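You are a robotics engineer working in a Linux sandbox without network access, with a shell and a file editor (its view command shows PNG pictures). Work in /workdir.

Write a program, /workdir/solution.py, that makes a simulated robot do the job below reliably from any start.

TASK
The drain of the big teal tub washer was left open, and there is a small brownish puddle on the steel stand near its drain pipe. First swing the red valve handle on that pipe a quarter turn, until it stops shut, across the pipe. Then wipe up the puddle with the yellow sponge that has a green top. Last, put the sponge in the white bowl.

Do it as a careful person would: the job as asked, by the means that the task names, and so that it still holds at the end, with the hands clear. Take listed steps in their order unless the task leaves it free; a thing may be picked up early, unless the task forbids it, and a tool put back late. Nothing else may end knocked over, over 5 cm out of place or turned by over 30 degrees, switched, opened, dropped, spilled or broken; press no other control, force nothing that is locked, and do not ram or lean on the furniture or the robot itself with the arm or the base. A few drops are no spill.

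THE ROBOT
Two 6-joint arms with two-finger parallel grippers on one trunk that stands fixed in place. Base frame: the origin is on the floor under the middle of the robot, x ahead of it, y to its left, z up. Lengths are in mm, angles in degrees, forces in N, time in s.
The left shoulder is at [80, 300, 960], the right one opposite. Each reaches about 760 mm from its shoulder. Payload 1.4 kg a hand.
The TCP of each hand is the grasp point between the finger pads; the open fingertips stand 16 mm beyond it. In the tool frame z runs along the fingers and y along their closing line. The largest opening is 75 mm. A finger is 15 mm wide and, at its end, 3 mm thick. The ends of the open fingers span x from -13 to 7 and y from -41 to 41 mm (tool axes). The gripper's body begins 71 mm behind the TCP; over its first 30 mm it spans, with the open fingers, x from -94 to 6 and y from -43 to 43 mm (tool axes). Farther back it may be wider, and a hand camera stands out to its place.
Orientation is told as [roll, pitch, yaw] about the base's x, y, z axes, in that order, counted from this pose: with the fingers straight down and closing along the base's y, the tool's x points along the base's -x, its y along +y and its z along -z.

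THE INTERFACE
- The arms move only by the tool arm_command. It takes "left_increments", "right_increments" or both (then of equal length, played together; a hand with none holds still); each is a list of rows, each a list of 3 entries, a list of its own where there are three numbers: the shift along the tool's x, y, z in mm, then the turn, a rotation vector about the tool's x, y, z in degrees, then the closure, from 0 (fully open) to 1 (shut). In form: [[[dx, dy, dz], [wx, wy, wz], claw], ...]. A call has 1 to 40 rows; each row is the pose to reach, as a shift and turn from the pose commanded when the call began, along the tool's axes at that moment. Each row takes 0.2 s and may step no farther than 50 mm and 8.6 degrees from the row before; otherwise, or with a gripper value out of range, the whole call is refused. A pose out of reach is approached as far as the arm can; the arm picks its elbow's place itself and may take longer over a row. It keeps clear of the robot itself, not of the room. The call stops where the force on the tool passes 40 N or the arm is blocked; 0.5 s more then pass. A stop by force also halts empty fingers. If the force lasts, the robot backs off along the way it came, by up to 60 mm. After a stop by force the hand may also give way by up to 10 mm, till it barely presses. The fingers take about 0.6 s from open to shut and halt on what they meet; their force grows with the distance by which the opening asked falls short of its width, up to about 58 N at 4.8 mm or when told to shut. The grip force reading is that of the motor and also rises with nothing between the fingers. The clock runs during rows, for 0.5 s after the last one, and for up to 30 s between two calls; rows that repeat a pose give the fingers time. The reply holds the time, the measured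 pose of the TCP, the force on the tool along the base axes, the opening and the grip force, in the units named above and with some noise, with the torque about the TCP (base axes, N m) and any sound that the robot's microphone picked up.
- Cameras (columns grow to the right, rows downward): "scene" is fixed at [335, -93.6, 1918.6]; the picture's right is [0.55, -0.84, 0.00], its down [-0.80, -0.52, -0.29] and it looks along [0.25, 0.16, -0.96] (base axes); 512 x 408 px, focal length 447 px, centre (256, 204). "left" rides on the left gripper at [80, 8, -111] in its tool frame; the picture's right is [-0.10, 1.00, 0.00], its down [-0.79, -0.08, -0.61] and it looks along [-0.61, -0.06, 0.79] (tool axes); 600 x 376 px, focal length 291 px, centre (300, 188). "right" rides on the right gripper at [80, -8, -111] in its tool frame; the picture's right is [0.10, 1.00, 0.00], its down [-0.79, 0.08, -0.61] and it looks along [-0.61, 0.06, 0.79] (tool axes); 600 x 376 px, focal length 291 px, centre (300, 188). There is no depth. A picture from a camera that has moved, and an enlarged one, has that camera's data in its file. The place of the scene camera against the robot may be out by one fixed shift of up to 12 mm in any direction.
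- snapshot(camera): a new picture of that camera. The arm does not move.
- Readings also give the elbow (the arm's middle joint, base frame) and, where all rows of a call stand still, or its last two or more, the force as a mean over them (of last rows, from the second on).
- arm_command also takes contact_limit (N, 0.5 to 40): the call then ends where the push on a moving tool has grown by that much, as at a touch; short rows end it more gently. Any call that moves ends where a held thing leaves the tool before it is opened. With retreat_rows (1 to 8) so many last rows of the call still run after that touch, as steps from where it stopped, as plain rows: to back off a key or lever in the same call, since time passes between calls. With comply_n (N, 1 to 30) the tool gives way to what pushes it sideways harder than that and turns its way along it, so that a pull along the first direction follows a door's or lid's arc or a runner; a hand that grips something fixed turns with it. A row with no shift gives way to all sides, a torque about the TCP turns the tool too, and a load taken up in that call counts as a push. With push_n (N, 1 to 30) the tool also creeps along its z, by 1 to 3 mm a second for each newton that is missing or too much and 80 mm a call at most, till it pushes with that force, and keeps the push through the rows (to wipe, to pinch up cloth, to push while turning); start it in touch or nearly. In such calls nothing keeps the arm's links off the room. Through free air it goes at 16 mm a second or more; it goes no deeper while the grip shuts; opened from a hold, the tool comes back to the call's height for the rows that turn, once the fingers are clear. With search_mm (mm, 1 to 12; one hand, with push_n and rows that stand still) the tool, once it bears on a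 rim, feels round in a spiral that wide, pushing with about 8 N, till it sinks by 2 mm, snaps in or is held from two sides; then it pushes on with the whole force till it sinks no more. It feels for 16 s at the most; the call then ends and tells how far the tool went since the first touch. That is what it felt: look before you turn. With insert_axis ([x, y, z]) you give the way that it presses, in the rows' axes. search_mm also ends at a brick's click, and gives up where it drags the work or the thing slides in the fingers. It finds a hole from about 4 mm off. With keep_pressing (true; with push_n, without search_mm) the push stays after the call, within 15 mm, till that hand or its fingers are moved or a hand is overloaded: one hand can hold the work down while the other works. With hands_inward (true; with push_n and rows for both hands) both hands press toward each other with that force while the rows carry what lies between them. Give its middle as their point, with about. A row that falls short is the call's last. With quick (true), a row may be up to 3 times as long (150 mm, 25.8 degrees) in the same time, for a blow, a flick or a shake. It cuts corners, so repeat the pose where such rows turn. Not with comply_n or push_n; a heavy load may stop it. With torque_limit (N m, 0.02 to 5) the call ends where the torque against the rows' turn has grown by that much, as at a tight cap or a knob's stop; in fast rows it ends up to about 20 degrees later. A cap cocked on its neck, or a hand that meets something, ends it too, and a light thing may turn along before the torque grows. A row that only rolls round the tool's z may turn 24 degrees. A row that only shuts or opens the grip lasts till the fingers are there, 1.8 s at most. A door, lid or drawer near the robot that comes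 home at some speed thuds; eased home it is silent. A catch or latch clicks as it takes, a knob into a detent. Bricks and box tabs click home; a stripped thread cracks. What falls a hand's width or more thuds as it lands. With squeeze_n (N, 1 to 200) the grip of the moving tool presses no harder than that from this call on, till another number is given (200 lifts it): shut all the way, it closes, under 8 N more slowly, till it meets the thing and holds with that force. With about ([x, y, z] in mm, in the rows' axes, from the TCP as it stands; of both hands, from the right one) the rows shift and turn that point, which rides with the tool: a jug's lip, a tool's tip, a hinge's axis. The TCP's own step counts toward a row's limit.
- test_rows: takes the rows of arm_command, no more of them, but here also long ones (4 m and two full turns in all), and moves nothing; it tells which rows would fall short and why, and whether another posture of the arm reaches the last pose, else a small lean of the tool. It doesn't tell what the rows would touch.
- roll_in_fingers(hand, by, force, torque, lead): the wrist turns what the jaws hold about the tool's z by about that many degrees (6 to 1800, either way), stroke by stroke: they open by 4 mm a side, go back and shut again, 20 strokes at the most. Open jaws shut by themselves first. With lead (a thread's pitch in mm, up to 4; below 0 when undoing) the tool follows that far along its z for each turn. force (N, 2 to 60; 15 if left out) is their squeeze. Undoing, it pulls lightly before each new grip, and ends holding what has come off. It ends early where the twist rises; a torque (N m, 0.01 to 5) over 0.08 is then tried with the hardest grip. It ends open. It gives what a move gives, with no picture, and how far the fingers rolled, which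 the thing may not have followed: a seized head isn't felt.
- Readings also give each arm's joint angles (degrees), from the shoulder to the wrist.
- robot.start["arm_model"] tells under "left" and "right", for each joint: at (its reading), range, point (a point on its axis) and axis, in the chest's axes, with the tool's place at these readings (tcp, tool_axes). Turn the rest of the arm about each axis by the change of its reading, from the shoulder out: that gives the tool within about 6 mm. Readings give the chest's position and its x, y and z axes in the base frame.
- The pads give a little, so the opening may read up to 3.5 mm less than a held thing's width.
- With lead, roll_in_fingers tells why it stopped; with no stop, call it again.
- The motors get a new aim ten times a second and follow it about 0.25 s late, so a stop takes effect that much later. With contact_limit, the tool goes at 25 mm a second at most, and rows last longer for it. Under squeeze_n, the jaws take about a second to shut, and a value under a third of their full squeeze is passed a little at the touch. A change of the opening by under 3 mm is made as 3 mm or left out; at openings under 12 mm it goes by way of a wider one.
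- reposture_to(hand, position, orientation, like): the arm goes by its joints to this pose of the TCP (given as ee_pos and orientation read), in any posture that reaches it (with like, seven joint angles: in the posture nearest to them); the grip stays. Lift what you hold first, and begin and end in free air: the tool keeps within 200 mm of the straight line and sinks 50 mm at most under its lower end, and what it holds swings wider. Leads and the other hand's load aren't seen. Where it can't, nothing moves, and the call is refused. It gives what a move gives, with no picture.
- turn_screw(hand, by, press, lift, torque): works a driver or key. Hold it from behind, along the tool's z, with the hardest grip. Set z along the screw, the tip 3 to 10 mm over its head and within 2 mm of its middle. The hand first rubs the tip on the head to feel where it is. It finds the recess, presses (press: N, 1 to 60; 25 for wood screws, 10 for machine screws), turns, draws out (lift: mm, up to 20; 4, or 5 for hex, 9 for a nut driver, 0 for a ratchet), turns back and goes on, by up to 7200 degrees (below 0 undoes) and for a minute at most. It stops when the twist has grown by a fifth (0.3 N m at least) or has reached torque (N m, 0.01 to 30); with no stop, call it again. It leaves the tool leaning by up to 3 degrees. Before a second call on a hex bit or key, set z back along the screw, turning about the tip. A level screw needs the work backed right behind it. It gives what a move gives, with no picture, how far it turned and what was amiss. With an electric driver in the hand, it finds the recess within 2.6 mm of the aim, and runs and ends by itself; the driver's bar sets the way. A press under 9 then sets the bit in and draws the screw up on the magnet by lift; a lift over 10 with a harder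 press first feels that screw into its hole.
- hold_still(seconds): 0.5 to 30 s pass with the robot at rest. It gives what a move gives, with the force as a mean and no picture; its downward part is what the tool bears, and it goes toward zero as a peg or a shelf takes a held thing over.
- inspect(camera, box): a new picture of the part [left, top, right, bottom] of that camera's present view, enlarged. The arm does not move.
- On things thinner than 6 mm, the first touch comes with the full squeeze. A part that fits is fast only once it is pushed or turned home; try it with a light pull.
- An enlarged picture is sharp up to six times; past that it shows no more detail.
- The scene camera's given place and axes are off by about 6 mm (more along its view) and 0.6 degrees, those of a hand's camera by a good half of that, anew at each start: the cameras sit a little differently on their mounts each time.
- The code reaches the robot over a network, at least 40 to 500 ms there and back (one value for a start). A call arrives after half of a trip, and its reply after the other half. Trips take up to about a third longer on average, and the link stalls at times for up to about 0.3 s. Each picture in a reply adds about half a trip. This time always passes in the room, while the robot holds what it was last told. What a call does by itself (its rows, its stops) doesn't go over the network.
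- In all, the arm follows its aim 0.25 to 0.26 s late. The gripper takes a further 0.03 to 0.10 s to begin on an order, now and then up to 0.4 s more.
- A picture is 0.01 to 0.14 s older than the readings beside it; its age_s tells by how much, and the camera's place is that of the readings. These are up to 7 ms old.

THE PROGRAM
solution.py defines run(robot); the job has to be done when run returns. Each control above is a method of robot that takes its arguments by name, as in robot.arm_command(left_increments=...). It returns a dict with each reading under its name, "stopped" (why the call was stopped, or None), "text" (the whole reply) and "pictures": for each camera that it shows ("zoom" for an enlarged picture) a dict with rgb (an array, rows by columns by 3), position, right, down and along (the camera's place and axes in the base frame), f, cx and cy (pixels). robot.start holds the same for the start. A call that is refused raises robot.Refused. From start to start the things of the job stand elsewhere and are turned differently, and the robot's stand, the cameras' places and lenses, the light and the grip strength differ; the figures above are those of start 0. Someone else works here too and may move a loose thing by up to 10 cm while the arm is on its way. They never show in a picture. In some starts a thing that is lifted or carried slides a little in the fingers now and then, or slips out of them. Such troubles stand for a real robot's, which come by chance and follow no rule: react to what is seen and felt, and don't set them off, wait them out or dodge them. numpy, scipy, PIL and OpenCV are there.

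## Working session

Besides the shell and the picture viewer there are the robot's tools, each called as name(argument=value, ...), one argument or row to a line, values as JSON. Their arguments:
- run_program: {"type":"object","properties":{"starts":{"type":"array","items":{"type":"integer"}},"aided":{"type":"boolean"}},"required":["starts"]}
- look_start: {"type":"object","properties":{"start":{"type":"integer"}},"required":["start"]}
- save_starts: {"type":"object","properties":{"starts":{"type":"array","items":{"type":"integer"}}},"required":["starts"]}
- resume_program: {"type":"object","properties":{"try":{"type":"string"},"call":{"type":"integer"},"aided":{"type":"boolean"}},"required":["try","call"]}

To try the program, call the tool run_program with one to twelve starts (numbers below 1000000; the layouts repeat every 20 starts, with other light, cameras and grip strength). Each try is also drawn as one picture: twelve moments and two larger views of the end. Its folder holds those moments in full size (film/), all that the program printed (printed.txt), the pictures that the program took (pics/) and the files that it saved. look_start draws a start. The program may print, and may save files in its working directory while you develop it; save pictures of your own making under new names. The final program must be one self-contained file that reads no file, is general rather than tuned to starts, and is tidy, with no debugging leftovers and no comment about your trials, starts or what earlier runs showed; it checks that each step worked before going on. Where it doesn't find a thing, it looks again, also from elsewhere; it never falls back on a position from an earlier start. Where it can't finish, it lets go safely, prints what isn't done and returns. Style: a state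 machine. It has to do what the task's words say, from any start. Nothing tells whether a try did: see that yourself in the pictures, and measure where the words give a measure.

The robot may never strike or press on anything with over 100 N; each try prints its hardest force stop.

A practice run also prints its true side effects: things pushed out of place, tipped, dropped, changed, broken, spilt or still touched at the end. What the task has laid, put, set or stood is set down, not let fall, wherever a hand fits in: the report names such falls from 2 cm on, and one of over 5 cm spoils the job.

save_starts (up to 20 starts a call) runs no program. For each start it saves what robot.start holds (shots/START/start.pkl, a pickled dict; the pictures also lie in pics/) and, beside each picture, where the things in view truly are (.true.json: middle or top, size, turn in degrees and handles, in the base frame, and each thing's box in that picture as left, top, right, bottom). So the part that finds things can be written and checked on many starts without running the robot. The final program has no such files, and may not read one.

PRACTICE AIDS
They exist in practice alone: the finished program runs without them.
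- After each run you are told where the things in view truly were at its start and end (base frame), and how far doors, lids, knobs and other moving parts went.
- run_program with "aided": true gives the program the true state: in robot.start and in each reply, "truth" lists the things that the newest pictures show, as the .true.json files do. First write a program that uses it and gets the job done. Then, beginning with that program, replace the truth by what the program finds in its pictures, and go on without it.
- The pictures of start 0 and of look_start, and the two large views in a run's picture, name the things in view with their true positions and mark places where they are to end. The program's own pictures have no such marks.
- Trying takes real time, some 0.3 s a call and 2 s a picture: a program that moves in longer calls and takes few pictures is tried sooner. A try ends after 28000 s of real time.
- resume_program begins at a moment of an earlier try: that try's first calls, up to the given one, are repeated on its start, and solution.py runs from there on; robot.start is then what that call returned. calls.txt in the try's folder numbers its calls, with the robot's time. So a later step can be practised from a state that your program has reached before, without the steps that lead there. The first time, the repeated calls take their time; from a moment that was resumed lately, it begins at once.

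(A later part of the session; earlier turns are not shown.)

```bash
cd /workdir && ls runs | tail -15 && sed -n '/== GRASP_SPONGE/,$p' runs/017_start18/log.txt | cut -c1-220 && ls runs/017_start18
```

```text
016_start33
016_start35
016_start36
017_start10
017_start11
017_start13
017_start14
017_start15
017_start16
017_start18
017_start19
017_start2
017_start24
017_start3
017_start8
== GRASP_SPONGE t 108.8
   plan_grasp 0.0s (array([ -0.,   0., -21.]), array([-6.3, 58.4, 49.2, 26.5,  0.2,  0.2]))
   l t112 [695.7 227.1 929.3] h-7 t46 miss [ 0.7 -2.   1.2] F [-2. -1. -1.] w75.0/0 sp [698. 227. 878.] -7 top 894.0
   pic 22 grasp_sponge_left
   obs 22 green True [0.3 0.5] [695.8 229.9 173.8] top 862.1
   plan_grasp 0.0s (array([ -0.,   0., -21.]), array([-6.3, 56.4, 54.1, 21.5, -0.1, -0.1]))
   l t115 [694.5 229.6 911.4] h-6 t47 miss [-1.3 -0.3 -3.7] F [16. -1.  0.] w75.0/0 sp [698. 227. 878.] -7 top 894.0
   l t117 [697.5 230.7 915.8] h-6 t49 miss [1.7 0.8 0.7] F [ 6. -2.  0.] w75.0/0 sp [698. 227. 878.] -7 top 894.0
   l t118 [698.9 231.1 884.8] h-6 t49 miss [3.1 1.1 1.7] F [ 1. -0.  1.] w75.0/0 sp [698. 227. 878.] -7 top 894.0
   l t120 [695.2 229.1 879.2] h-7 t48 miss [-0.6 -0.8 -3.9] F [-0.  1.  1.] w75.0/0 sp [698. 227. 878.] -7 top 894.0
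   l t121 [699.7 230.3 882.1] h-6 t49 miss [ 3.9  0.4 -1. ] F [2. 0. 1.] w75.0/0 sp [698. 227. 878.] -7 top 894.0
   l t126 [703.4 230.2 885.1] h-6 t50 miss [7.6 0.3 2. ] F [ 7. -1.  2.] w34.9/10 sp [702. 228. 880.] -6 top 897.0
   l t127 [700.2 229.5 908.1] h-6 t49 miss [ 4.4 -0.5  3. ] F [ 3. -1. -2.] w33.6/9 sp [699. 228. 900.] -6 top 918.0
   pic 23 grasp_sponge_left
== WIPE t 128.6
   plan_wipe 0.0s 
   l t134 [540.9   0.7 902.3] h-29 t48 miss [ 0.8 -0.8  1.2] F [ 1. -1.  2.] w33.0/10 sp [542.  -1. 896.] -29 top 915.0
   l t135 [541.9  -0.8 886.3] h-29 t48 miss [ 1.8 -2.3  3.2] F [ 3. -3.  3.] w33.2/10 sp [543.  -2. 880.] -30 top 899.0
   l t136 [541.3   1.7 880.3] h-29 t48 miss [ 1.1  0.2 -2.8] F [-5.  2.  4.] w33.2/11 sp [542.  -1. 879.] -30 top 895.0
   l t151 [569.1  49.9 882.3] h-29 t48 miss [ 1.3 -0.8 -0.8] F [ 6. -4.  2.] w33.2/10 sp [570.  47. 879.] -30 top 895.0
   l t152 [569.3  49.2 886.6] h-29 t49 miss [ 1.5 -1.5  3.5] F [ 4. -2. -1.] w33.2/10 sp [569.  47. 880.] -30 top 898.0
   l t154 [567.6  50.8 906.6] h-30 t48 miss [-0.1  0.2  1.5] F [ 1. -1. -3.] w33.0/9 sp [567.  49. 899.] -29 top 918.0
== CHECK_STAND t 153.6
   l t156 [599.  123.6 908.1] h-21 t48 miss [ 1.5 -0.2  2.9] F [ 4. -2. -1.] w33.0/10 sp [598. 122. 901.] -22 top 920.0
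   pic 24 check_stand_scene
   spills 24 [(array([-54.6, 251.6]), 26), (array([-39. , 250.1]), 21), (array([-23.2, 246.6]), 21), (array([-59. , 251.9]), 18), (array([-47. , 250.6]), 18)]
== WIPE t 156.0
   plan_wipe 0.0s 
   l t159 [543.3 123.4 902.7] h-19 t48 miss [1.5 0.4 1.6] F [ 5. -0. -1.] w33.0/10 sp [544. 123. 896.] -20 top 915.0
   l t160 [544.1 123.8 885.8] h-19 t49 miss [2.3 0.7 2.7] F [-0. -0.  2.] w33.2/10 sp [544. 123. 880.] -19 top 899.0
   l t161 [541.9 124.6 880.6] h-19 t48 miss [ 0.1  1.5 -2.5] F [-4.  2.  4.] w33.2/10 sp [544. 123. 879.] -20 top 896.0
   l t169 [547.4 133.4 881.3] h-20 t48 miss [ 1.6 -0.9 -1.8] F [ 7. -2.  2.] w33.2/10 sp [548. 130. 879.] -20 top 895.0
   l t170 [548.4 133.  885.1] h-20 t49 miss [ 2.5 -1.3  2. ] F [ 1. -1. -0.] w33.2/10 sp [548. 130. 880.] -21 top 898.0
   l t171 [548.  133.9 906.1] h-20 t48 miss [ 2.2 -0.5  1. ] F [-0. -0. -3.] w33.0/9 sp [547. 131. 900.] -20 top 919.0
== CHECK_STAND t 171.2
   l t173 [548.  133.9 906.1] h-20 t48 miss [ 2.2 -0.5  1. ] F [-1.  0. -3.] w33.0/10 sp [547. 131. 900.] -20 top 919.0
   pic 25 check_stand_scene
   spills 25 [(array([-87.1, 258.3]), 40), (array([-103.3,  259.9]), 29), (array([-98.2, 259.1]), 19)]
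== WIPE t 173.0
   plan_wipe 0.0s 
   l t176 [488.6 133.2 903.3] h-20 t48 miss [0.4 0.  2.2] F [ 4. -1. -0.] w33.0/9 sp [489. 132. 898.] -21 top 917.0
   l t177 [490.  130.7 885.4] h-20 t48 miss [ 1.9 -2.4  2.3] F [0. 1. 3.] w33.0/10 sp [491. 130. 881.] -21 top 899.0
   l t178 [488.1 132.4 879.6] h-20 t48 miss [-0.1 -0.8 -3.5] F [-1.  2.  6.] w33.2/10 sp [490. 130. 879.] -21 top 896.0
   l t186 [492.2 143.1 881.1] h-21 t47 miss [-0.2 -1.3 -2. ] F [ 7. -4.  1.] w33.2/11 sp [493. 139. 879.] -21 top 896.0
   l t187 [494.  142.5 884.9] h-21 t49 miss [ 1.6 -1.9  1.8] F [ 0. -1. -3.] w33.2/10 sp [494. 139. 880.] -21 top 898.0
   l t188 [492.4 144.6 905.9] h-21 t48 miss [-0.   0.2  0.8] F [-1. -1. -3.] w33.0/9 sp [492. 142. 900.] -22 top 919.0
== CHECK_STAND t 188.3
   l t190 [492.5 144.8 905.9] h-21 t48 miss [0.1 0.4 0.8] F [ 0. -0. -2.] w33.0/10 sp [492. 142. 900.] -22 top 919.0
   pic 26 check_stand_scene
   spills 26 [(array([-131.7,  267.4]), 28)]
== WIPE t 190.1
   plan_wipe 0.0s 
   l t193 [451.5 139.7 904.5] h-21 t48 miss [ 1.1 -2.1  3.4] F [ 4. -0. -1.] w33.0/9 sp [452. 138. 899.] -22 top 918.0
   l t194 [453.4 139.8 884.5] h-21 t48 miss [ 3.  -2.   1.4] F [-1.  0.  4.] w33.2/9 sp [454. 138. 880.] -22 top 899.0
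   l t195 [451.4 140.7 879.7] h-21 t48 miss [ 0.9 -1.1 -3.4] F [ 1. -1.  5.] w33.2/11 sp [453. 138. 878.] -22 top 895.0
   l t203 [453.5 153.7 880.9] h-22 t47 miss [-1.3  0.7 -2.2] F [ 4. -1.  1.] w33.2/10 sp [455. 150. 879.] -22 top 896.0
   l t204 [455.6 153.  884.2] h-22 t48 miss [0.8 0.1 1.1] F [-0. -0. -2.] w33.2/10 sp [456. 150. 880.] -22 top 898.0
   l t205 [455.7 152.5 907.7] h-22 t48 miss [ 0.9 -0.5  2.6] F [-0.  0. -2.] w33.0/9 sp [456. 150. 902.] -22 top 921.0
== CHECK_STAND t 205.3
   l t207 [455.8 152.8 907.7] h-22 t48 miss [ 1.  -0.2  2.6] F [ 0. -0. -3.] w33.0/10 sp [456. 150. 902.] -22 top 921.0
   pic 27 check_stand_scene
   spills 27 []
== FIND_BOWL t 207.1
   l t209 [455.8 152.8 907.7] h-22 t48 miss [ 1.  -0.2  2.6] F [ 1. -0. -2.] w33.0/9 sp [456. 150. 902.] -22 top 921.0
   pic 28 find_bowl_scene
   pic 29 find_bowl_scene
   bowl 29 [512.3 333.  918.1] asked [511.8 334.5 918.1] (0.45, array([176. , 171.2, 164. ], dtype=float32), np.float32(170.38669), np.float64(1.0))
== PUT_IN_BOWL t 209.3
   plan_release 0.7s 
   l t216 [512.9 334.  959.4] h5 t30 miss [-0.9  0.8 -3.2] F [-4. -1. -2.] w33.0/10 sp [509. 330. 954.] 7 top 983.0
   pic 30 put_in_bowl_left
   pic 31 put_in_bowl_scene
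   bowl 30 [511.3 337.  918.1] asked [512.3 333.  918.1] (0.56, array([182.4, 181.6, 185.3], dtype=float32), np.float32(113.15174), np.float64(0.42))
   bowl 31 [511.8 333.  918.1] asked [512.3 333.  918.1] (0.44, array([151.4, 147.2, 139.7], dtype=float32), np.float32(142.92226), np.float64(0.46))
   l t219 [517.2 331.7 961.2] h3 t31 miss [ 3.4 -1.5 -1.4] F [-4. -1. -2.] w33.0/10 sp [514. 329. 956.] 7 top 983.0
   l t222 [518.5 332.9 900.5] h3 t31 miss [ 4.7 -0.3  3.7] F [-0. -1.  2.] w33.0/9 sp [515. 329. 896.] 7 top 922.0
   l t224 [517.9 332.  899.2] h3 t31 miss [ 4.1 -1.1  2.3] F [-1. -0.  2.] w75.0/0 sp [513. 331. 897.] 5 top 920.0
   l t227 [512.4 331.6 965.6] h3 t31 miss [ 0.6 -0.2  1.1] F [-1. -0. -3.] w75.0/0 sp [513. 331. 897.] 5 top 920.0
== CHECK_BOWL t 227.1
   l t230 [ 311.1  418.5 1034.7] h25 t46 miss [0.7 1.7 8.8] F [3. 0. 2.] w75.0/0 sp [513. 331. 897.] 5 top 920.0
   pic 32 check_bowl_scene
   pic 33 check_bowl_scene
   bowl 33 [510.8 334.  918.1] asked [507.8 334.5 918.1] (0.45, array([130. , 123.9, 111.8], dtype=float32), np.float32(117.010605), np.float64(1.0))
   pic 34 check_bowl_scene
PRINT All done.
calls.txt
d01_find_valve_scene.jpg
d02_find_valve_scene.jpg
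d03_find_valve_scene.jpg
d04_find_valve_scene.jpg
d05_find_valve_scene.jpg
d06_find_valve_scene.jpg
d07_find_valve_right.jpg
d08_find_valve_right.jpg
d09_find_valve_right.jpg
d10_shut_valve_right.jpg
d11_check_valve_right.jpg
d12_find_puddle_scene.jpg
d13_find_puddle_scene.jpg
d14_find_sponge_scene.jpg
d15_find_sponge_scene.jpg
d16_find_sponge_scene.jpg
d17_find_sponge_scene.jpg
d18_find_sponge_left.jpg
d19_find_sponge_left.jpg
d20_find_sponge_left.jpg
d21_find_sponge_left.jpg
d22_grasp_sponge_left.jpg
d23_grasp_sponge_left.jpg
d24_check_stand_scene.jpg
d25_check_stand_scene.jpg
d26_check_stand_scene.jpg
d27_check_stand_scene.jpg
d28_find_bowl_scene.jpg
d29_find_bowl_scene.jpg
d30_put_in_bowl_left.jpg
d31_put_in_bowl_scene.jpg
d32_check_bowl_scene.jpg
d33_check_bowl_scene.jpg
d34_check_bowl_scene.jpg
film
film.png
log.txt
moves.pkl
pics
printed.txt
solution.py
v01.pkl
v02.pkl
v03.pkl
v04.pkl
v05.pkl
v06.pkl
v07.pkl
v08.pkl
v09.pkl
v10.pkl
v11.pkl
v12.pkl
v13.pkl
v14.pkl
v15.pkl
v16.pkl
v17.pkl
v18.pkl
v19.pkl
v20.pkl
v21.pkl
v22.pkl
v23.pkl
v24.pkl
v25.pkl
v26.pkl
v27.pkl
v28.pkl
v29.pkl
v30.pkl
v31.pkl
v32.pkl
v33.pkl
v34.pkl
```

```bash
cd /workdir && cat dev/sum.py dev/mont.py dev/ed.py dev/t_plan.py; ls dev
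```

```text
import sys,re,glob
for run in sorted(sum([glob.glob('runs/%s*'%a) for a in sys.argv[1:]],[]),key=lambda r:(r.split('_')[0],int(r.split('start')[1]))):
    try:L=open(run+'/log.txt').read().split('\n')
    except Exception:continue
    st=[l.split()[1] for l in L if l.startswith('==')];ab={'CLEAR_VIEW':'','FIND_VALVE':'fv','SHUT_VALVE':'SV','CHECK_VALVE':'','FIND_PUDDLE':'','FIND_SPONGE':'fs','SHIFT_SPONGE':'SH','GRASP_SPONGE':'G','WIPE':'W','CHECK_STAND':'','FIND_BOWL':'','PUT_IN_BOWL':'P','CHECK_BOWL':'cb','RECOVER':'REC'}
    w=[];s=''
    for l in L:
        if l.startswith('=='):s=l.split()[1]
        m=re.search(r' w([\d.]+)/',l)
        if m and s in('GRASP_SPONGE','WIPE','CHECK_STAND','FIND_BOWL','PUT_IN_BOWL','RECOVER') and float(m.group(1))<70 and (not w or abs(w[-1]-float(m.group(1)))>3):w.append(float(m.group(1)))
    print(run[5:],' '.join(filter(None,[ab.get(x,x) for x in st])),'| h',[l.split()[1] for l in L if l.startswith('   handle')],'| w',w,'|',[l[6:70] for l in L if l.startswith('PRINT') and 'All done' not in l],[l[6:110] for l in L if l.startswith('   !!')][:3])
import sys,cv2,numpy as np,os
out=sys.argv[1];cols=int(sys.argv[2]);W=int(sys.argv[3]);fs=sys.argv[4:]
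ims=[]
for f in fs:
    im=cv2.imread(f);h=int(im.shape[0]*W/im.shape[1]);im=cv2.resize(im,(W,h),interpolation=cv2.INTER_CUBIC if W>im.shape[1] else cv2.INTER_AREA)
    cv2.putText(im,os.path.basename(f)[:-4],(4,14),0,.45,(0,255,255),1);ims.append(im)
rows=[]
for i in range(0,len(ims),cols):
    r=ims[i:i+cols];H=max(x.shape[0] for x in r)
    r=[np.pad(x,((0,H-x.shape[0]),(0,0),(0,0))) for x in r]+[np.zeros((H,W,3),np.uint8)]*(cols-len(r))
    rows.append(np.hstack(r))
cv2.imwrite(out,np.vstack(rows))
def sub(f,a,b):
    import glob
    f=glob.glob('/workdir/src/%s*'%f)[0];s=open(f).read();assert s.count(a)==1,(f,s.count(a),a);open(f,'w').write(s.replace(a,b))
import sys
exec(open('dev/lay.py').read().split("if __name__")[0])
def desc(side,q):
    p,R=forward(side,q);return 'r%.0f z%.0f h%.0f t%.0f j6 %.0f'%(radius_of(p,side),p[2]-862,bearing(R[:,2]),np.degrees(np.arccos(-R[2,2])),q[5])
for s in map(int,sys.argv[1:] or range(20)):
    B,room,arm,b=layout(s);side=arm.side;reach=max(radius_of(B.place('puddle'),side)+8,radius_of(B.place('bowl'),side)-30)
    out='%d'%s
    for k in range(3):
        t=time.time();g=plan_grasp(room,arm,reach,False)
        if g:break
        r=plan_shift(room,arm,reach)
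        if r is None:out+=' NOSHIFT';g=plan_grasp(room,arm,reach,True);break
        q,op=r;p,R=forward(side,q[[0,-1]]);T=R[1]@R[0].T;tw=to_rotvec(T)[2];c=B.place('sponge',32);c2=p[1]+T@(c-p[0])
        out+=' | shift %s tw%.0f op%.0f (%s) gap%.0f %.1fs'%((c2-c)[:2],tw,op,desc(side,q[0]),room.gaps(side,q,op,skip=['sponge']).min(),time.time()-t);B['sponge'][:]=[*c2[:2],B['sponge'][2]+tw]
    if not g:print(out,'NO GRASP');continue
    q,arm.grasp=g;arm.load=arm.grasp.spheres;arm.opening=30;room.sponge_lies=False;f=arm.grasp.lying.T@arm.grasp.foot
    out+=' | grasp b%.0f %s'%(f[0],desc(side,q))
    try:
        w=plan_wipe(room,arm,B.place('puddle')+40*way(np.arange(0,360,20)));p,R=forward(side,w);fr=radius_of(p+R@arm.grasp.foot,side)-radius_of(B.place('puddle'),side)
        out+=' | wipe %.0f..%.0f gap%.0f'%(fr.min(),fr.max(),room.gaps(side,w,30,arm.load,['stand']).min())
        t=time.time();q=plan_release(room,arm);p,R=forward(side,q);ft=p+R@arm.grasp.foot-B.place('bowl')
        out+=' | rel %s off%.0f foot%.0f gap%.0f %.1fs'%(desc(side,q),length(ft[:2]),ft[2],room.gaps(side,q,75,skip=['inside']).min(),time.time()-t)
    except Trouble as e:out+=' !! %s'%e
    print(out)
b.sh
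base.py
common.py
dq.pkl
e1.py
e10.py
e11.py
e12.py
e2.py
e3.py
e4.py
e5.py
e6.py
e7.py
e8.py
e9.py
ed.py
fit.pkl
fit1.py
fit_shape.py
hook.py
k2.py
kin.py
lay.py
mont.py
quiet.py
replay.py
sum.py
t_b2.py
t_b3.py
t_b4.py
t_b5.py
t_b6.py
t_batch.py
t_col.py
t_contact.py
t_find.py
t_fing.py
t_fing2.py
t_fr2.py
t_fric.py
t_hover.py
t_plan.py
t_plinth.py
t_size.py
t_swing.py
t_tint.py
t_track.py
t_track2.py
wire.py
```

```bash
cd /workdir && python dev/mont.py /tmp/m.png 3 640 runs/017_start18/d13* runs/017_start18/d24* runs/017_start18/d25* runs/017_start18/d26* runs/017_start18/d27* runs/017_start18/d32*
```

```text
(no output)
```

View /tmp/m.png

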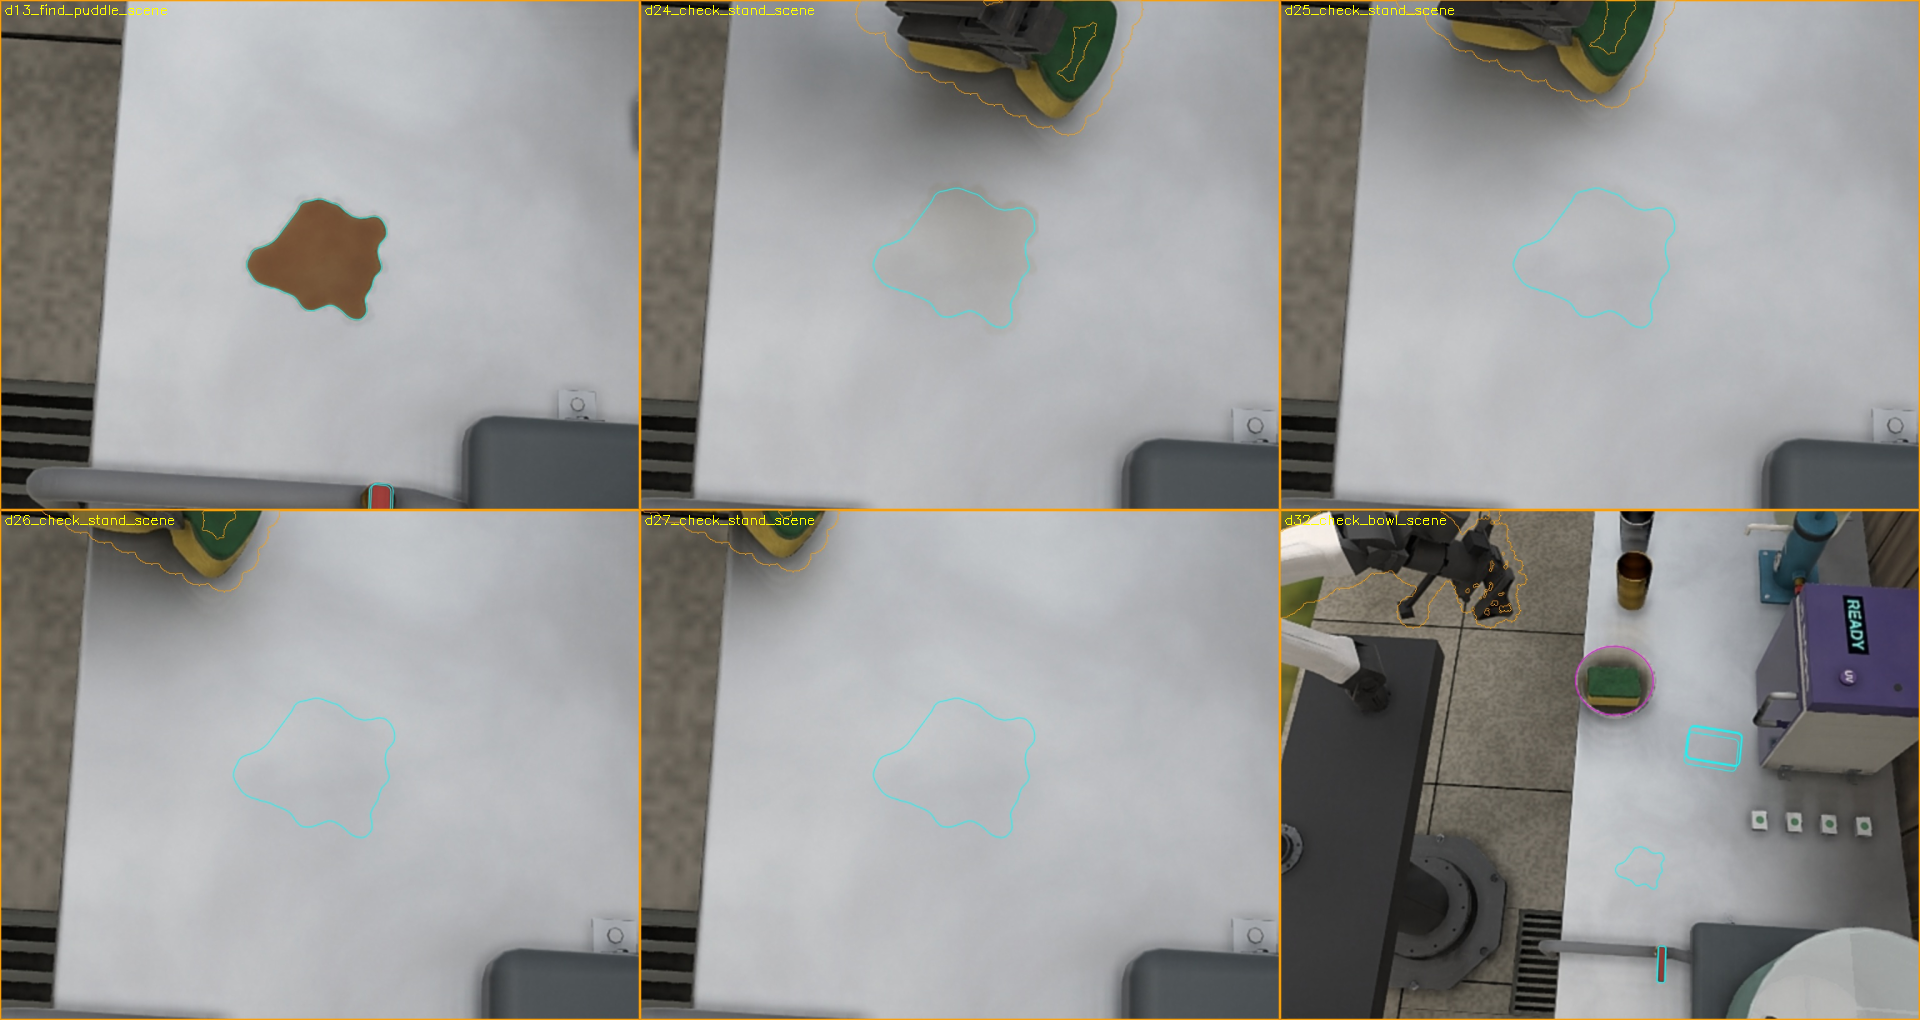

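```bash
cd /workdir && python dev/t_plan.py 2>&1 | cut -c1-260; cat dev/lay.py; sed -n '/== FIND_BOWL/,$p' runs/017_start3/log.txt | cut -c1-200
```

```text
0 | grasp b-0 r494 z21 h-95 t52 j6 88 | wipe -41..12 gap45 | rel r628 z44 h1 t43 j6 0 off3 foot23 gap6 1.2s
1 | grasp b24 r520 z21 h73 t54 j6 -89 | wipe -32..33 gap18 | rel r714 z63 h3 t66 j6 -0 off3 foot47 gap7 1.3s
2 | grasp b-0 r560 z21 h-6 t42 j6 0 | wipe -40..17 gap45 | rel r629 z44 h13 t42 j6 -0 off0 foot23 gap6 0.5s
3 | grasp b28 r592 z24 h-75 t56 j6 53 | wipe -41..12 gap46 | rel r727 z63 h-7 t70 j6 0 off4 foot48 gap6 0.9s
4 | shift [20.  0.] tw30 op48 (r537 z48 h15 t48 j6 -26) gap32 1.6s | grasp b20 r552 z21 h-71 t54 j6 56 | wipe -32..33 gap27 | rel r712 z58 h5 t66 j6 0 off3 foot41 gap5 1.3s
5 | shift [-120. -100.] tw-0 op75 (r747 z68 h-15 t76 j6 -45) gap17 1.6s | grasp b12 r666 z21 h-11 t54 j6 -11 | wipe -44..9 gap11 | rel r577 z39 h-11 t30 j6 0 off7 foot15 gap6 0.7s
6 | grasp b-0 r394 z21 h34 t42 j6 4 | wipe -32..33 gap29 | rel r444 z38 h76 t30 j6 0 off3 foot17 gap7 0.4s
7 | shift [-20.   0.] tw60 op48 (r617 z48 h-41 t48 j6 16) gap32 0.8s | grasp b-0 r605 z21 h-47 t42 j6 22 | wipe -40..17 gap43 | rel r586 z38 h-2 t33 j6 -0 off3 foot17 gap5 0.4s
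8 | grasp b-0 r562 z21 h-78 t48 j6 64 | wipe -38..20 gap43 | rel r589 z38 h9 t33 j6 0 off4 foot18 gap6 0.7s
9 | shift [-40.  -0.] tw60 op48 (r642 z48 h-37 t48 j6 16) gap32 0.7s | grasp b-0 r610 z21 h-36 t42 j6 15 | wipe -31..32 gap34 | rel r573 z38 h6 t30 j6 0 off3 foot17 gap7 0.3s
10 | grasp b-0 r603 z21 h-7 t42 j6 -5 | wipe -31..32 gap34 | rel r605 z41 h10 t36 j6 0 off2 foot20 gap7 0.5s
11 | shift [-40.   0.] tw45 op48 (r668 z47 h-26 t52 j6 7) gap32 0.6s | grasp b-0 r637 z21 h-25 t46 j6 7 | wipe -42..12 gap47 | rel r590 z38 h6 t34 j6 -0 off3 foot17 gap5 0.6s
12 | grasp b-0 r350 z21 h102 t42 j6 -70 | wipe -32..33 gap32 | rel r371 z38 h67 t30 j6 -0 off3 foot17 gap7 0.5s
13 | grasp b-0 r509 z21 h59 t52 j6 -90 | wipe -41..12 gap45 | rel r664 z50 h-3 t52 j6 0 off0 foot29 gap7 1.2s
14 | shift [-0.  0.] tw-30 op48 (r595 z48 h20 t48 j6 -36) gap32 1.3s | grasp b20 r588 z21 h30 t54 j6 -46 | wipe -42..13 gap45 | rel r584 z45 h-3 t33 j6 0 off6 foot18 gap5 1.3s
15 | grasp b-0 r508 z21 h-63 t44 j6 56 | wipe -34..29 gap33 | rel r671 z50 h5 t53 j6 -0 off3 foot29 gap7 0.6s
16 | grasp b-0 r470 z21 h-24 t42 j6 16 | wipe -31..32 gap34 | rel r595 z38 h9 t33 j6 -0 off3 foot17 gap5 0.7s
17 | grasp b28 r671 z24 h-4 t56 j6 -9 | wipe -41..12 gap46 | rel r543 z49 h-6 t32 j6 -0 off7 foot15 gap6 0.9s
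18 | grasp b-0 r642 z21 h-7 t46 j6 0 | wipe -31..32 gap34 | rel r459 z38 h4 t31 j6 0 off4 foot18 gap6 0.6s
19 | grasp b12 r560 z21 h31 t54 j6 -54 | wipe -40..17 gap42 | rel r631 z40 h-7 t42 j6 -0 off3 foot17 gap2 1.9s
import pickle,sys,json,glob,time
for f in sorted(glob.glob('src/[1-5]*.py')):exec(open(f).read())
np.set_printoptions(suppress=True,linewidth=200,precision=0)
def truth(s):
    T={}
    for cam in('left','right','scene'):
        for x in json.load(open(f'shots/{s}/pics/000_{cam}.true.json'))['things']:T[x['name']]=x
    return T
class FakeArm:
    def __init__(s,side):s.side=side;s.opening=75.;s.load=None;s.grasp=None;s.goal=np.r_[45*SIDES[side],TUCKED]
def layout(s):
    T=truth(s);v=T['washer drain valve'];B=Belief()
    h=bearing(np.array(v['handles'][0])-v['pivot']);h=round(h/5)*5
    if s==1:h=-45
    if s in(6,12):h=45
    B.restart('valve',[*v['pivot'][:2],h]);room=Room(B,h)
    c=np.array(T['sponge']['corners']);e=[c[1]-c[0],c[2]-c[1]]
    B.restart('sponge',[*T['sponge']['centre'][:2],wrap(bearing(max(e,key=length)),180)]);room.sponge_lies=True
    B.restart('puddle',room.world([-28,137,0])[:2])
    b=np.array(T['enamel bowl']['centre'][:2])
    if 'bowl' in B.part:B.restart('bowl',b);room.bowl_stands=True
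    else:room.bowl=np.r_[b,918]
    side='right' if s==1 else 'left'
    return B,room,FakeArm(side),b
if __name__=='__main__':
  for s in range(20):
    B,room,arm,b=layout(s);root=arm_root(arm.side)
    sp=B.place('sponge');d=sp-root
    print(s,arm.side,'valve',B['valve'],'sp',B['sponge'],'loc',room.local(sp)[:2],'r %.0f off %.0f'%(length(d[:2]),wrap(B['sponge'][2]-bearing(d),180)),'bowl',b,room.local(np.r_[b,862])[:2],'r %.0f'%length(b-root[:2]),'pud r %.0f'%length((B.place('puddle')-root)[:2]), 'other arm r %.0f'%length((sp-root*[1,-1,1])[:2]))
== FIND_BOWL t 133.3
   l t135 [647.8  51.1 911.4] h-26 t55 miss [-1.4 -3.8  2.6] F [ 2. -0. -1.] w29.4/9 sp [672.  45. 896.] -25 top 917.0
   pic 25 find_bowl_scene
   pic 26 find_bowl_scene
   bowl 26 [802.  201.5 918.8] asked [801.  200.5 918.8] (0.52, array([188.3, 186.2, 184.2], dtype=float32), np.float32(149.15193), np.float64(1.0))
== PUT_IN_BOWL t 135.2
   plan_release 1.2s 
   l t141 [772.5 207.5 959.5] h-7 t67 miss [-0.7  2.2 -2.1] F [-6.  1.  1.] w29.4/10 sp [799. 205. 949.] -6 top 971.0
   pic 27 put_in_bowl_left
   pic 28 put_in_bowl_scene
   bowl 27 [810.  211.  918.8] asked [802.  201.5 918.8] (0.62, array([191.5, 185.7, 177.2], dtype=float32), np.float32(89.23494), np.float64(1.0))
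   bowl 28 None asked [802.  201.5 918.8] None
== FIND_BOWL t 141.8
   l t154 [720.    8.1 963.5] h-23 t68 miss [ 0.5 -4.3  1.9] F [-11.   5.  -1.] w29.4/10 sp [744.   2. 954.] -21 top 976.0
   pic 29 find_bowl_scene
   pic 30 find_bowl_scene
   bowl 30 [804.5 208.5 918.8] asked [805.  208.5 918.8] (0.54, array([189.7, 188.8, 186.5], dtype=float32), np.float32(144.09607), np.float64(1.0))
== PUT_IN_BOWL t 154.3
   plan_release 1.0s 
   l t169 [778.3 215.4 962.7] h-6 t70 miss [1.7 3.5 2. ] F [-10.   0.  -2.] w29.4/10 sp [806. 212. 954.] -4 top 978.0
   pic 31 put_in_bowl_left
   pic 32 put_in_bowl_scene
   bowl 31 [835.  203.5 918.8] asked [804.5 208.5 918.8] (0.63, array([138.9, 135.2, 132.7], dtype=float32), np.float32(78.7009), np.float64(1.0))
   bowl 32 [801.  206.  918.8] asked [804.5 208.5 918.8] (0.4, array([150.2, 147.7, 143.6], dtype=float32), np.float32(119.7478), np.float64(0.44))
   l t172 [776.2 211.  957.2] h-8 t70 miss [-0.4 -1.  -3.4] F [-1.  0.  1.] w29.4/10 sp [804. 208. 949.] -5 top 973.0
   l t173 [779.1 211.8 956. ] h-8 t71 miss [ 2.5 -0.2 -4.6] F [ 3. -1. -0.] w29.4/10 sp [806. 208. 947.] -6 top 972.0
   l t174 [780.1 210.5 962.1] h-8 t71 miss [ 3.5 -1.4  1.5] F [-2. -0. -1.] w29.4/9 sp [808. 208. 954.] -5 top 979.0
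   l t176 [780.7 210.7 934.3] h-8 t70 miss [ 5.1 -1.3  9.5] F [-9.  0.  1.] w29.4/9 sp [808. 208. 927.] -5 top 951.0
   l t178 [780.7 210.7 934.3] h-8 t70 miss [ 5.1 -1.3  9.5] F [-1.  0.  1.] w74.9/0 sp [812. 208. 895.] -8 top 912.0
   l t180 [769.7 213.  993.9] h-8 t70 miss [0.1 0.7 0.4] F [-0.  0. -2.] w74.9/0 sp [812. 208. 895.] -8 top 912.0
== CHECK_BOWL t 180.3
   l t184 [ 308.8  417.3 1028.2] h25 t45 miss [-1.5  0.5  2.3] F [2. 0. 3.] w74.9/0 sp [812. 208. 895.] -8 top 912.0
   pic 33 check_bowl_scene
   pic 34 check_bowl_scene
   bowl 34 [807.  207.5 918.8] asked [809.  208.5 918.8] (0.58, array([140.3, 135.1, 126.6], dtype=float32), np.float32(122.670364), np.float64(1.0))
   pic 35 check_bowl_scene
PRINT All done.
```

```bash
cd /workdir && ls runs/017_start3 runs/017_start3/film | tr '\n' ' '; python dev/mont.py /tmp/m.png 3 640 runs/017_start3/d*put_in* runs/017_start3/d*check_bowl*
```

```text
runs/017_start3: calls.txt d01_find_valve_scene.jpg d02_find_valve_scene.jpg d03_find_valve_scene.jpg d04_find_valve_scene.jpg d05_find_valve_scene.jpg d06_find_valve_scene.jpg d07_find_valve_right.jpg d08_find_valve_right.jpg d09_find_valve_right.jpg d10_shut_valve_right.jpg d11_check_valve_right.jpg d12_find_puddle_scene.jpg d13_find_puddle_scene.jpg d14_find_sponge_scene.jpg d15_find_sponge_scene.jpg d16_find_sponge_scene.jpg d17_find_sponge_scene.jpg d18_find_sponge_left.jpg d19_find_sponge_left.jpg d20_find_sponge_left.jpg d21_find_sponge_left.jpg d22_grasp_sponge_left.jpg d23_grasp_sponge_left.jpg d24_check_stand_scene.jpg d25_find_bowl_scene.jpg d26_find_bowl_scene.jpg d27_put_in_bowl_left.jpg d28_put_in_bowl_scene.jpg d29_find_bowl_scene.jpg d30_find_bowl_scene.jpg d31_put_in_bowl_left.jpg d32_put_in_bowl_scene.jpg d33_check_bowl_scene.jpg d34_check_bowl_scene.jpg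 d35_check_bowl_scene.jpg film film.png log.txt moves.pkl pics printed.txt solution.py v01.pkl v02.pkl v03.pkl v04.pkl v05.pkl v06.pkl v07.pkl v08.pkl v09.pkl v10.pkl v11.pkl v12.pkl v13.pkl v14.pkl v15.pkl v16.pkl v17.pkl v18.pkl v19.pkl v20.pkl v21.pkl v22.pkl v23.pkl v24.pkl v25.pkl v26.pkl v27.pkl v28.pkl v29.pkl v30.pkl v31.pkl v32.pkl v33.pkl v34.pkl v35.pkl  runs/017_start3/film: 00_0s.png 01_10s.png 02_28s.png 03_47s.png 04_64s.png 05_69s.png 06_75s.png 07_99s.png 08_123s.png 09_151s.png 10_174s.png 11_185s.png 
```

View /tmp/m.png

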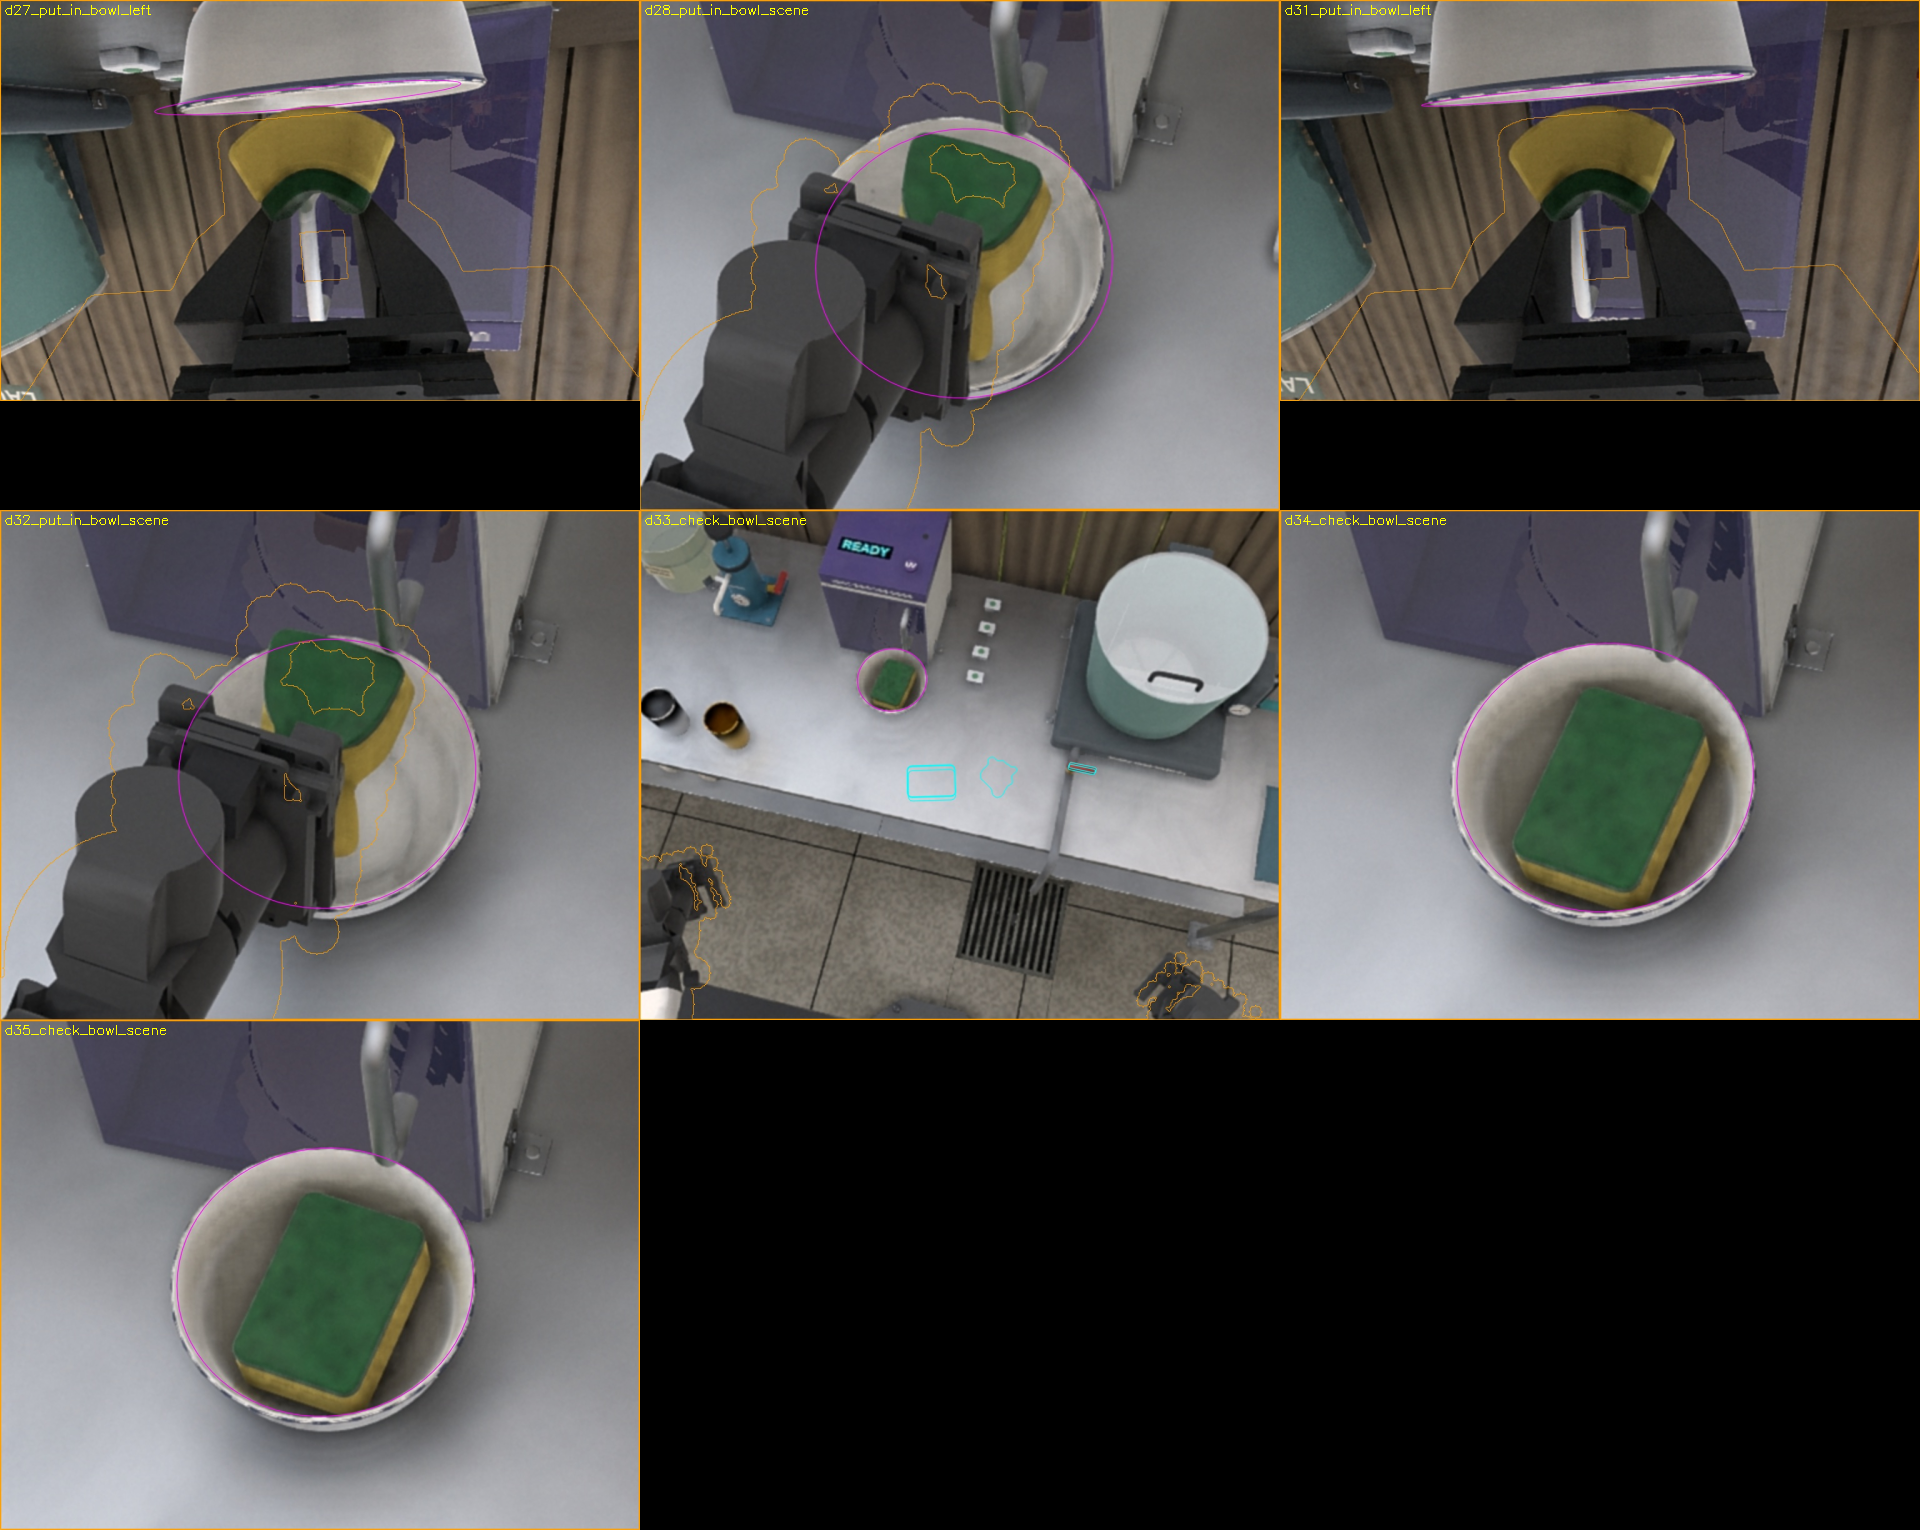

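```bash
cd /workdir && for d in runs/017_start*; do echo "$d"; sed -n '/== PUT_IN_BOWL/,/== CHECK_BOWL/p' $d/log.txt | grep -E '^   [lr] t' | tail -5 | head -4 | cut -c1-150; done
```

```text
runs/017_start10
   l t182 [664.7 404.6 953.3] h10 t44 miss [-0.5  1.5  2.4] F [ 2. -0.  1.] w35.1/9 sp [649. 407. 944.] 10 top 963.0
   l t185 [664.  402.2 950.2] h9 t43 miss [-1.2 -1.  -0.6] F [-7. -2. -1.] w35.1/9 sp [648. 405. 940.] 10 top 959.0
   l t187 [664.4 402.4 908.7] h9 t39 miss [ 1.8 -0.3  4.8] F [9. 1. 2.] w35.1/8 sp [648. 404. 899.] 10 top 919.0
   l t189 [662.8 402.2 901.6] h9 t39 miss [ 0.1 -0.6 -2.3] F [ 0. -0.  1.] w75.1/0 sp [652. 405. 895.] 11 top 915.0
runs/017_start11
   l t168 [647.7 362.8 952.1] h5 t39 miss [-2.6 -0.  -3.4] F [-7. -1. -4.] w34.0/9 sp [645. 355. 947.] 8 top 968.0
   l t169 [651.9 363.3 954.9] h5 t40 miss [ 1.6  0.4 -0.6] F [-3. -1. -0.] w34.0/9 sp [650. 356. 950.] 9 top 970.0
   l t171 [652.5 362.  904.7] h5 t36 miss [ 5.5 -0.5  5.8] F [-13.  -1.  -1.] w34.0/9 sp [650. 355. 900.] 8 top 922.0
   l t173 [652.1 363.  905. ] h5 t36 miss [5.1 0.5 6.2] F [2. 0. 1.] w75.0/0 sp [647. 356. 895.] 4 top 912.0
runs/017_start13
   l t160 [721.5 273.2 945.2] h-2 t51 miss [-2.   1.6 -3.9] F [-2.  0.  0.] w34.4/9 sp [720. 269. 936.] -3 top 955.0
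   l t161 [725.9 271.  942. ] h-3 t52 miss [ 2.4 -0.6 -7.1] F [ 5. -1.  0.] w34.4/9 sp [725. 267. 933.] -3 top 951.0
   l t163 [724.7 269.9 910.6] h-3 t52 miss [ 1.2 -1.7 -1.5] F [6. 0. 0.] w34.4/9 sp [723. 267. 901.] -4 top 919.0
   l t164 [724.7 271.  910.2] h-3 t52 miss [ 1.2 -0.5 -2. ] F [9. 0. 0.] w74.5/0 sp [723. 268. 894.] -3 top 911.0
runs/017_start14
   l t180 [647.7 272.5 964.5] h-2 t39 miss [-1.1  1.  -2.1] F [-15.  -0.  -4.] w33.6/9 sp [661. 267. 954.] -4 top 981.0
   l t183 [652.2 269.6 964.6] h-3 t40 miss [ 3.3 -1.9 -2. ] F [-4.  0. -1.] w33.6/9 sp [665. 265. 954.] -4 top 980.0
   l t186 [651.2 271.2 910.5] h-3 t34 miss [ 5.1 -0.4  6.6] F [-7.  0. -0.] w33.6/9 sp [664. 266. 901.] -3 top 929.0
   l t188 [651.2 271.2 911.9] h-3 t35 miss [ 5.1 -0.4  8.1] F [ 2. -0.  0.] w75.0/0 sp [658. 268. 894.] -8 top 912.0
runs/017_start15
   l t178 [744.7 362.4 967. ] h5 t59 miss [12.5  0.8 13.1] F [-9. -1. -1.] w33.3/9 sp [747. 346. 961.] 4 top 986.0
   l t180 [734.2 362.  941.1] h5 t55 miss [  2.    0.4 -12.8] F [8. 1. 1.] w33.3/9 sp [736. 346. 936.] 5 top 959.0
   l t182 [735.5 362.1 912.9] h5 t56 miss [3.2 0.4 3.2] F [10.  1.  0.] w33.3/9 sp [739. 346. 908.] 5 top 932.0
   l t184 [735.5 362.6 912.5] h6 t56 miss [3.2 1.  2.8] F [-2. -0. -2.] w74.6/0 sp [734. 351. 899.] 5 top 923.0
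runs/017_start16
   l t167 [651.  399.1 949. ] h10 t40 miss [-0.6  2.8 -3.4] F [-15.  -2.  -3.] w34.0/9 sp [651. 394. 942.] 11 top 962.0
   l t171 [655.6 396.6 951. ] h8 t41 miss [ 4.   0.3 -1.4] F [4. 0. 2.] w34.0/9 sp [655. 391. 943.] 10 top 962.0
   l t174 [652.1 395.  908.9] h7 t37 miss [ 3.3 -0.9  5.7] F [4. 1. 2.] w34.0/9 sp [652. 390. 902.] 10 top 923.0
   l t176 [652.5 394.7 906.5] h7 t37 miss [ 3.7 -1.1  3.3] F [-4. -1. -1.] w75.0/0 sp [646. 393. 895.] 6 top 912.0
runs/017_start18
   l t216 [512.9 334.  959.4] h5 t30 miss [-0.9  0.8 -3.2] F [-4. -1. -2.] w33.0/10 sp [509. 330. 954.] 7 top 983.0
   l t219 [517.2 331.7 961.2] h3 t31 miss [ 3.4 -1.5 -1.4] F [-4. -1. -2.] w33.0/10 sp [514. 329. 956.] 7 top 983.0
   l t222 [518.5 332.9 900.5] h3 t31 miss [ 4.7 -0.3  3.7] F [-0. -1.  2.] w33.0/9 sp [515. 329. 896.] 7 top 922.0
   l t224 [517.9 332.  899.2] h3 t31 miss [ 4.1 -1.1  2.3] F [-1. -0.  2.] w75.0/0 sp [513. 331. 897.] 5 top 920.0
runs/017_start19
   l t154 [691.5 219.5 953.5] h-7 t48 miss [ 0.5  0.8 -0.7] F [ 3. -1.  1.] w37.3/9 sp [697. 218. 947.] -9 top 969.0
   l t158 [690.9 220.8 908.3] h-7 t48 miss [-0.1  2.1 -1.1] F [12. -2.  1.] w37.3/10 sp [697. 219. 902.] -9 top 924.0
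   l t160 [690.5 220.  908. ] h-7 t48 miss [-0.6  1.3 -1.3] F [ 4. -0.  0.] w75.1/0 sp [697. 219. 895.] -7 top 911.0
   l t163 [682.7 220.7 970.4] h-7 t48 miss [ 1.  -0.4 -0.7] F [-1. -0. -3.] w75.1/0 sp [697. 219. 895.] -7 top 911.0
runs/017_start2
   l t143 [674.5 454.5 945. ] h14 t46 miss [ 2.6  0.6 -2.9] F [-4. -2. -2.] w34.0/9 sp [681. 441. 938.] 15 top 958.0
   l t144 [676.6 455.6 948.1] h14 t47 miss [4.8 1.8 0.2] F [5. 1. 2.] w34.0/9 sp [684. 442. 941.] 16 top 961.0
   l t146 [675.  455.5 911.8] h14 t44 miss [5.4 2.2 5.6] F [-4. -1.  0.] w34.0/9 sp [682. 442. 906.] 16 top 925.0
   l t148 [675.8 456.5 911.3] h14 t44 miss [6.1 3.3 5.1] F [-4. -1.  0.] w74.9/0 sp [675. 443. 895.] 6 top 913.0
runs/017_start24
   l t187 [773.1 357.3 955.3] h5 t67 miss [-0.2  2.4 -0.3] F [-11.  -1.  -1.] w32.0/9 sp [787. 363. 949.] 3 top 973.0
   l t189 [773.8 354.1 955.6] h4 t67 miss [ 0.6 -0.8 -0. ] F [ 0. -0.  1.] w32.0/10 sp [787. 360. 948.] 1 top 972.0
   l t191 [772.4 354.  923.3] h4 t64 miss [ 0.  -0.9 -1.1] F [ 2. -0.  1.] w32.0/9 sp [785. 360. 915.] 2 top 937.0
   l t192 [773.4 354.1 923. ] h4 t64 miss [ 1.1 -0.8 -1.3] F [7. 1. 1.] w75.0/0 sp [787. 361. 894.] 4 top 913.0
runs/017_start3
   l t173 [779.1 211.8 956. ] h-8 t71 miss [ 2.5 -0.2 -4.6] F [ 3. -1. -0.] w29.4/10 sp [806. 208. 947.] -6 top 972.0
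   l t174 [780.1 210.5 962.1] h-8 t71 miss [ 3.5 -1.4  1.5] F [-2. -0. -1.] w29.4/9 sp [808. 208. 954.] -5 top 979.0
   l t176 [780.7 210.7 934.3] h-8 t70 miss [ 5.1 -1.3  9.5] F [-9.  0.  1.] w29.4/9 sp [808. 208. 927.] -5 top 951.0
   l t178 [780.7 210.7 934.3] h-8 t70 miss [ 5.1 -1.3  9.5] F [-1.  0.  1.] w74.9/0 sp [812. 208. 895.] -8 top 912.0
runs/017_start8
   l t135 [646.1 388.6 958.9] h9 t39 miss [-0.6  0.8  0.2] F [-14.  -3.  -4.] w32.9/9 sp [642. 391. 951.] 12 top 973.0
   l t139 [643.2 388.1 902.2] h9 t33 miss [-0.4  0.7  2.2] F [-4. -2.  2.] w32.9/10 sp [638. 390. 895.] 13 top 919.0
   l t140 [643.5 388.2 901.9] h9 t33 miss [-0.1  0.8  1.9] F [ 1. -0.  1.] w74.9/0 sp [636. 390. 896.] 11 top 919.0
   l t143 [646.4 388.3 963.8] h9 t39 miss [ 0.1 -0.3 -1.1] F [-4. -1. -3.] w74.9/0 sp [636. 390. 896.] 11 top 919.0
```

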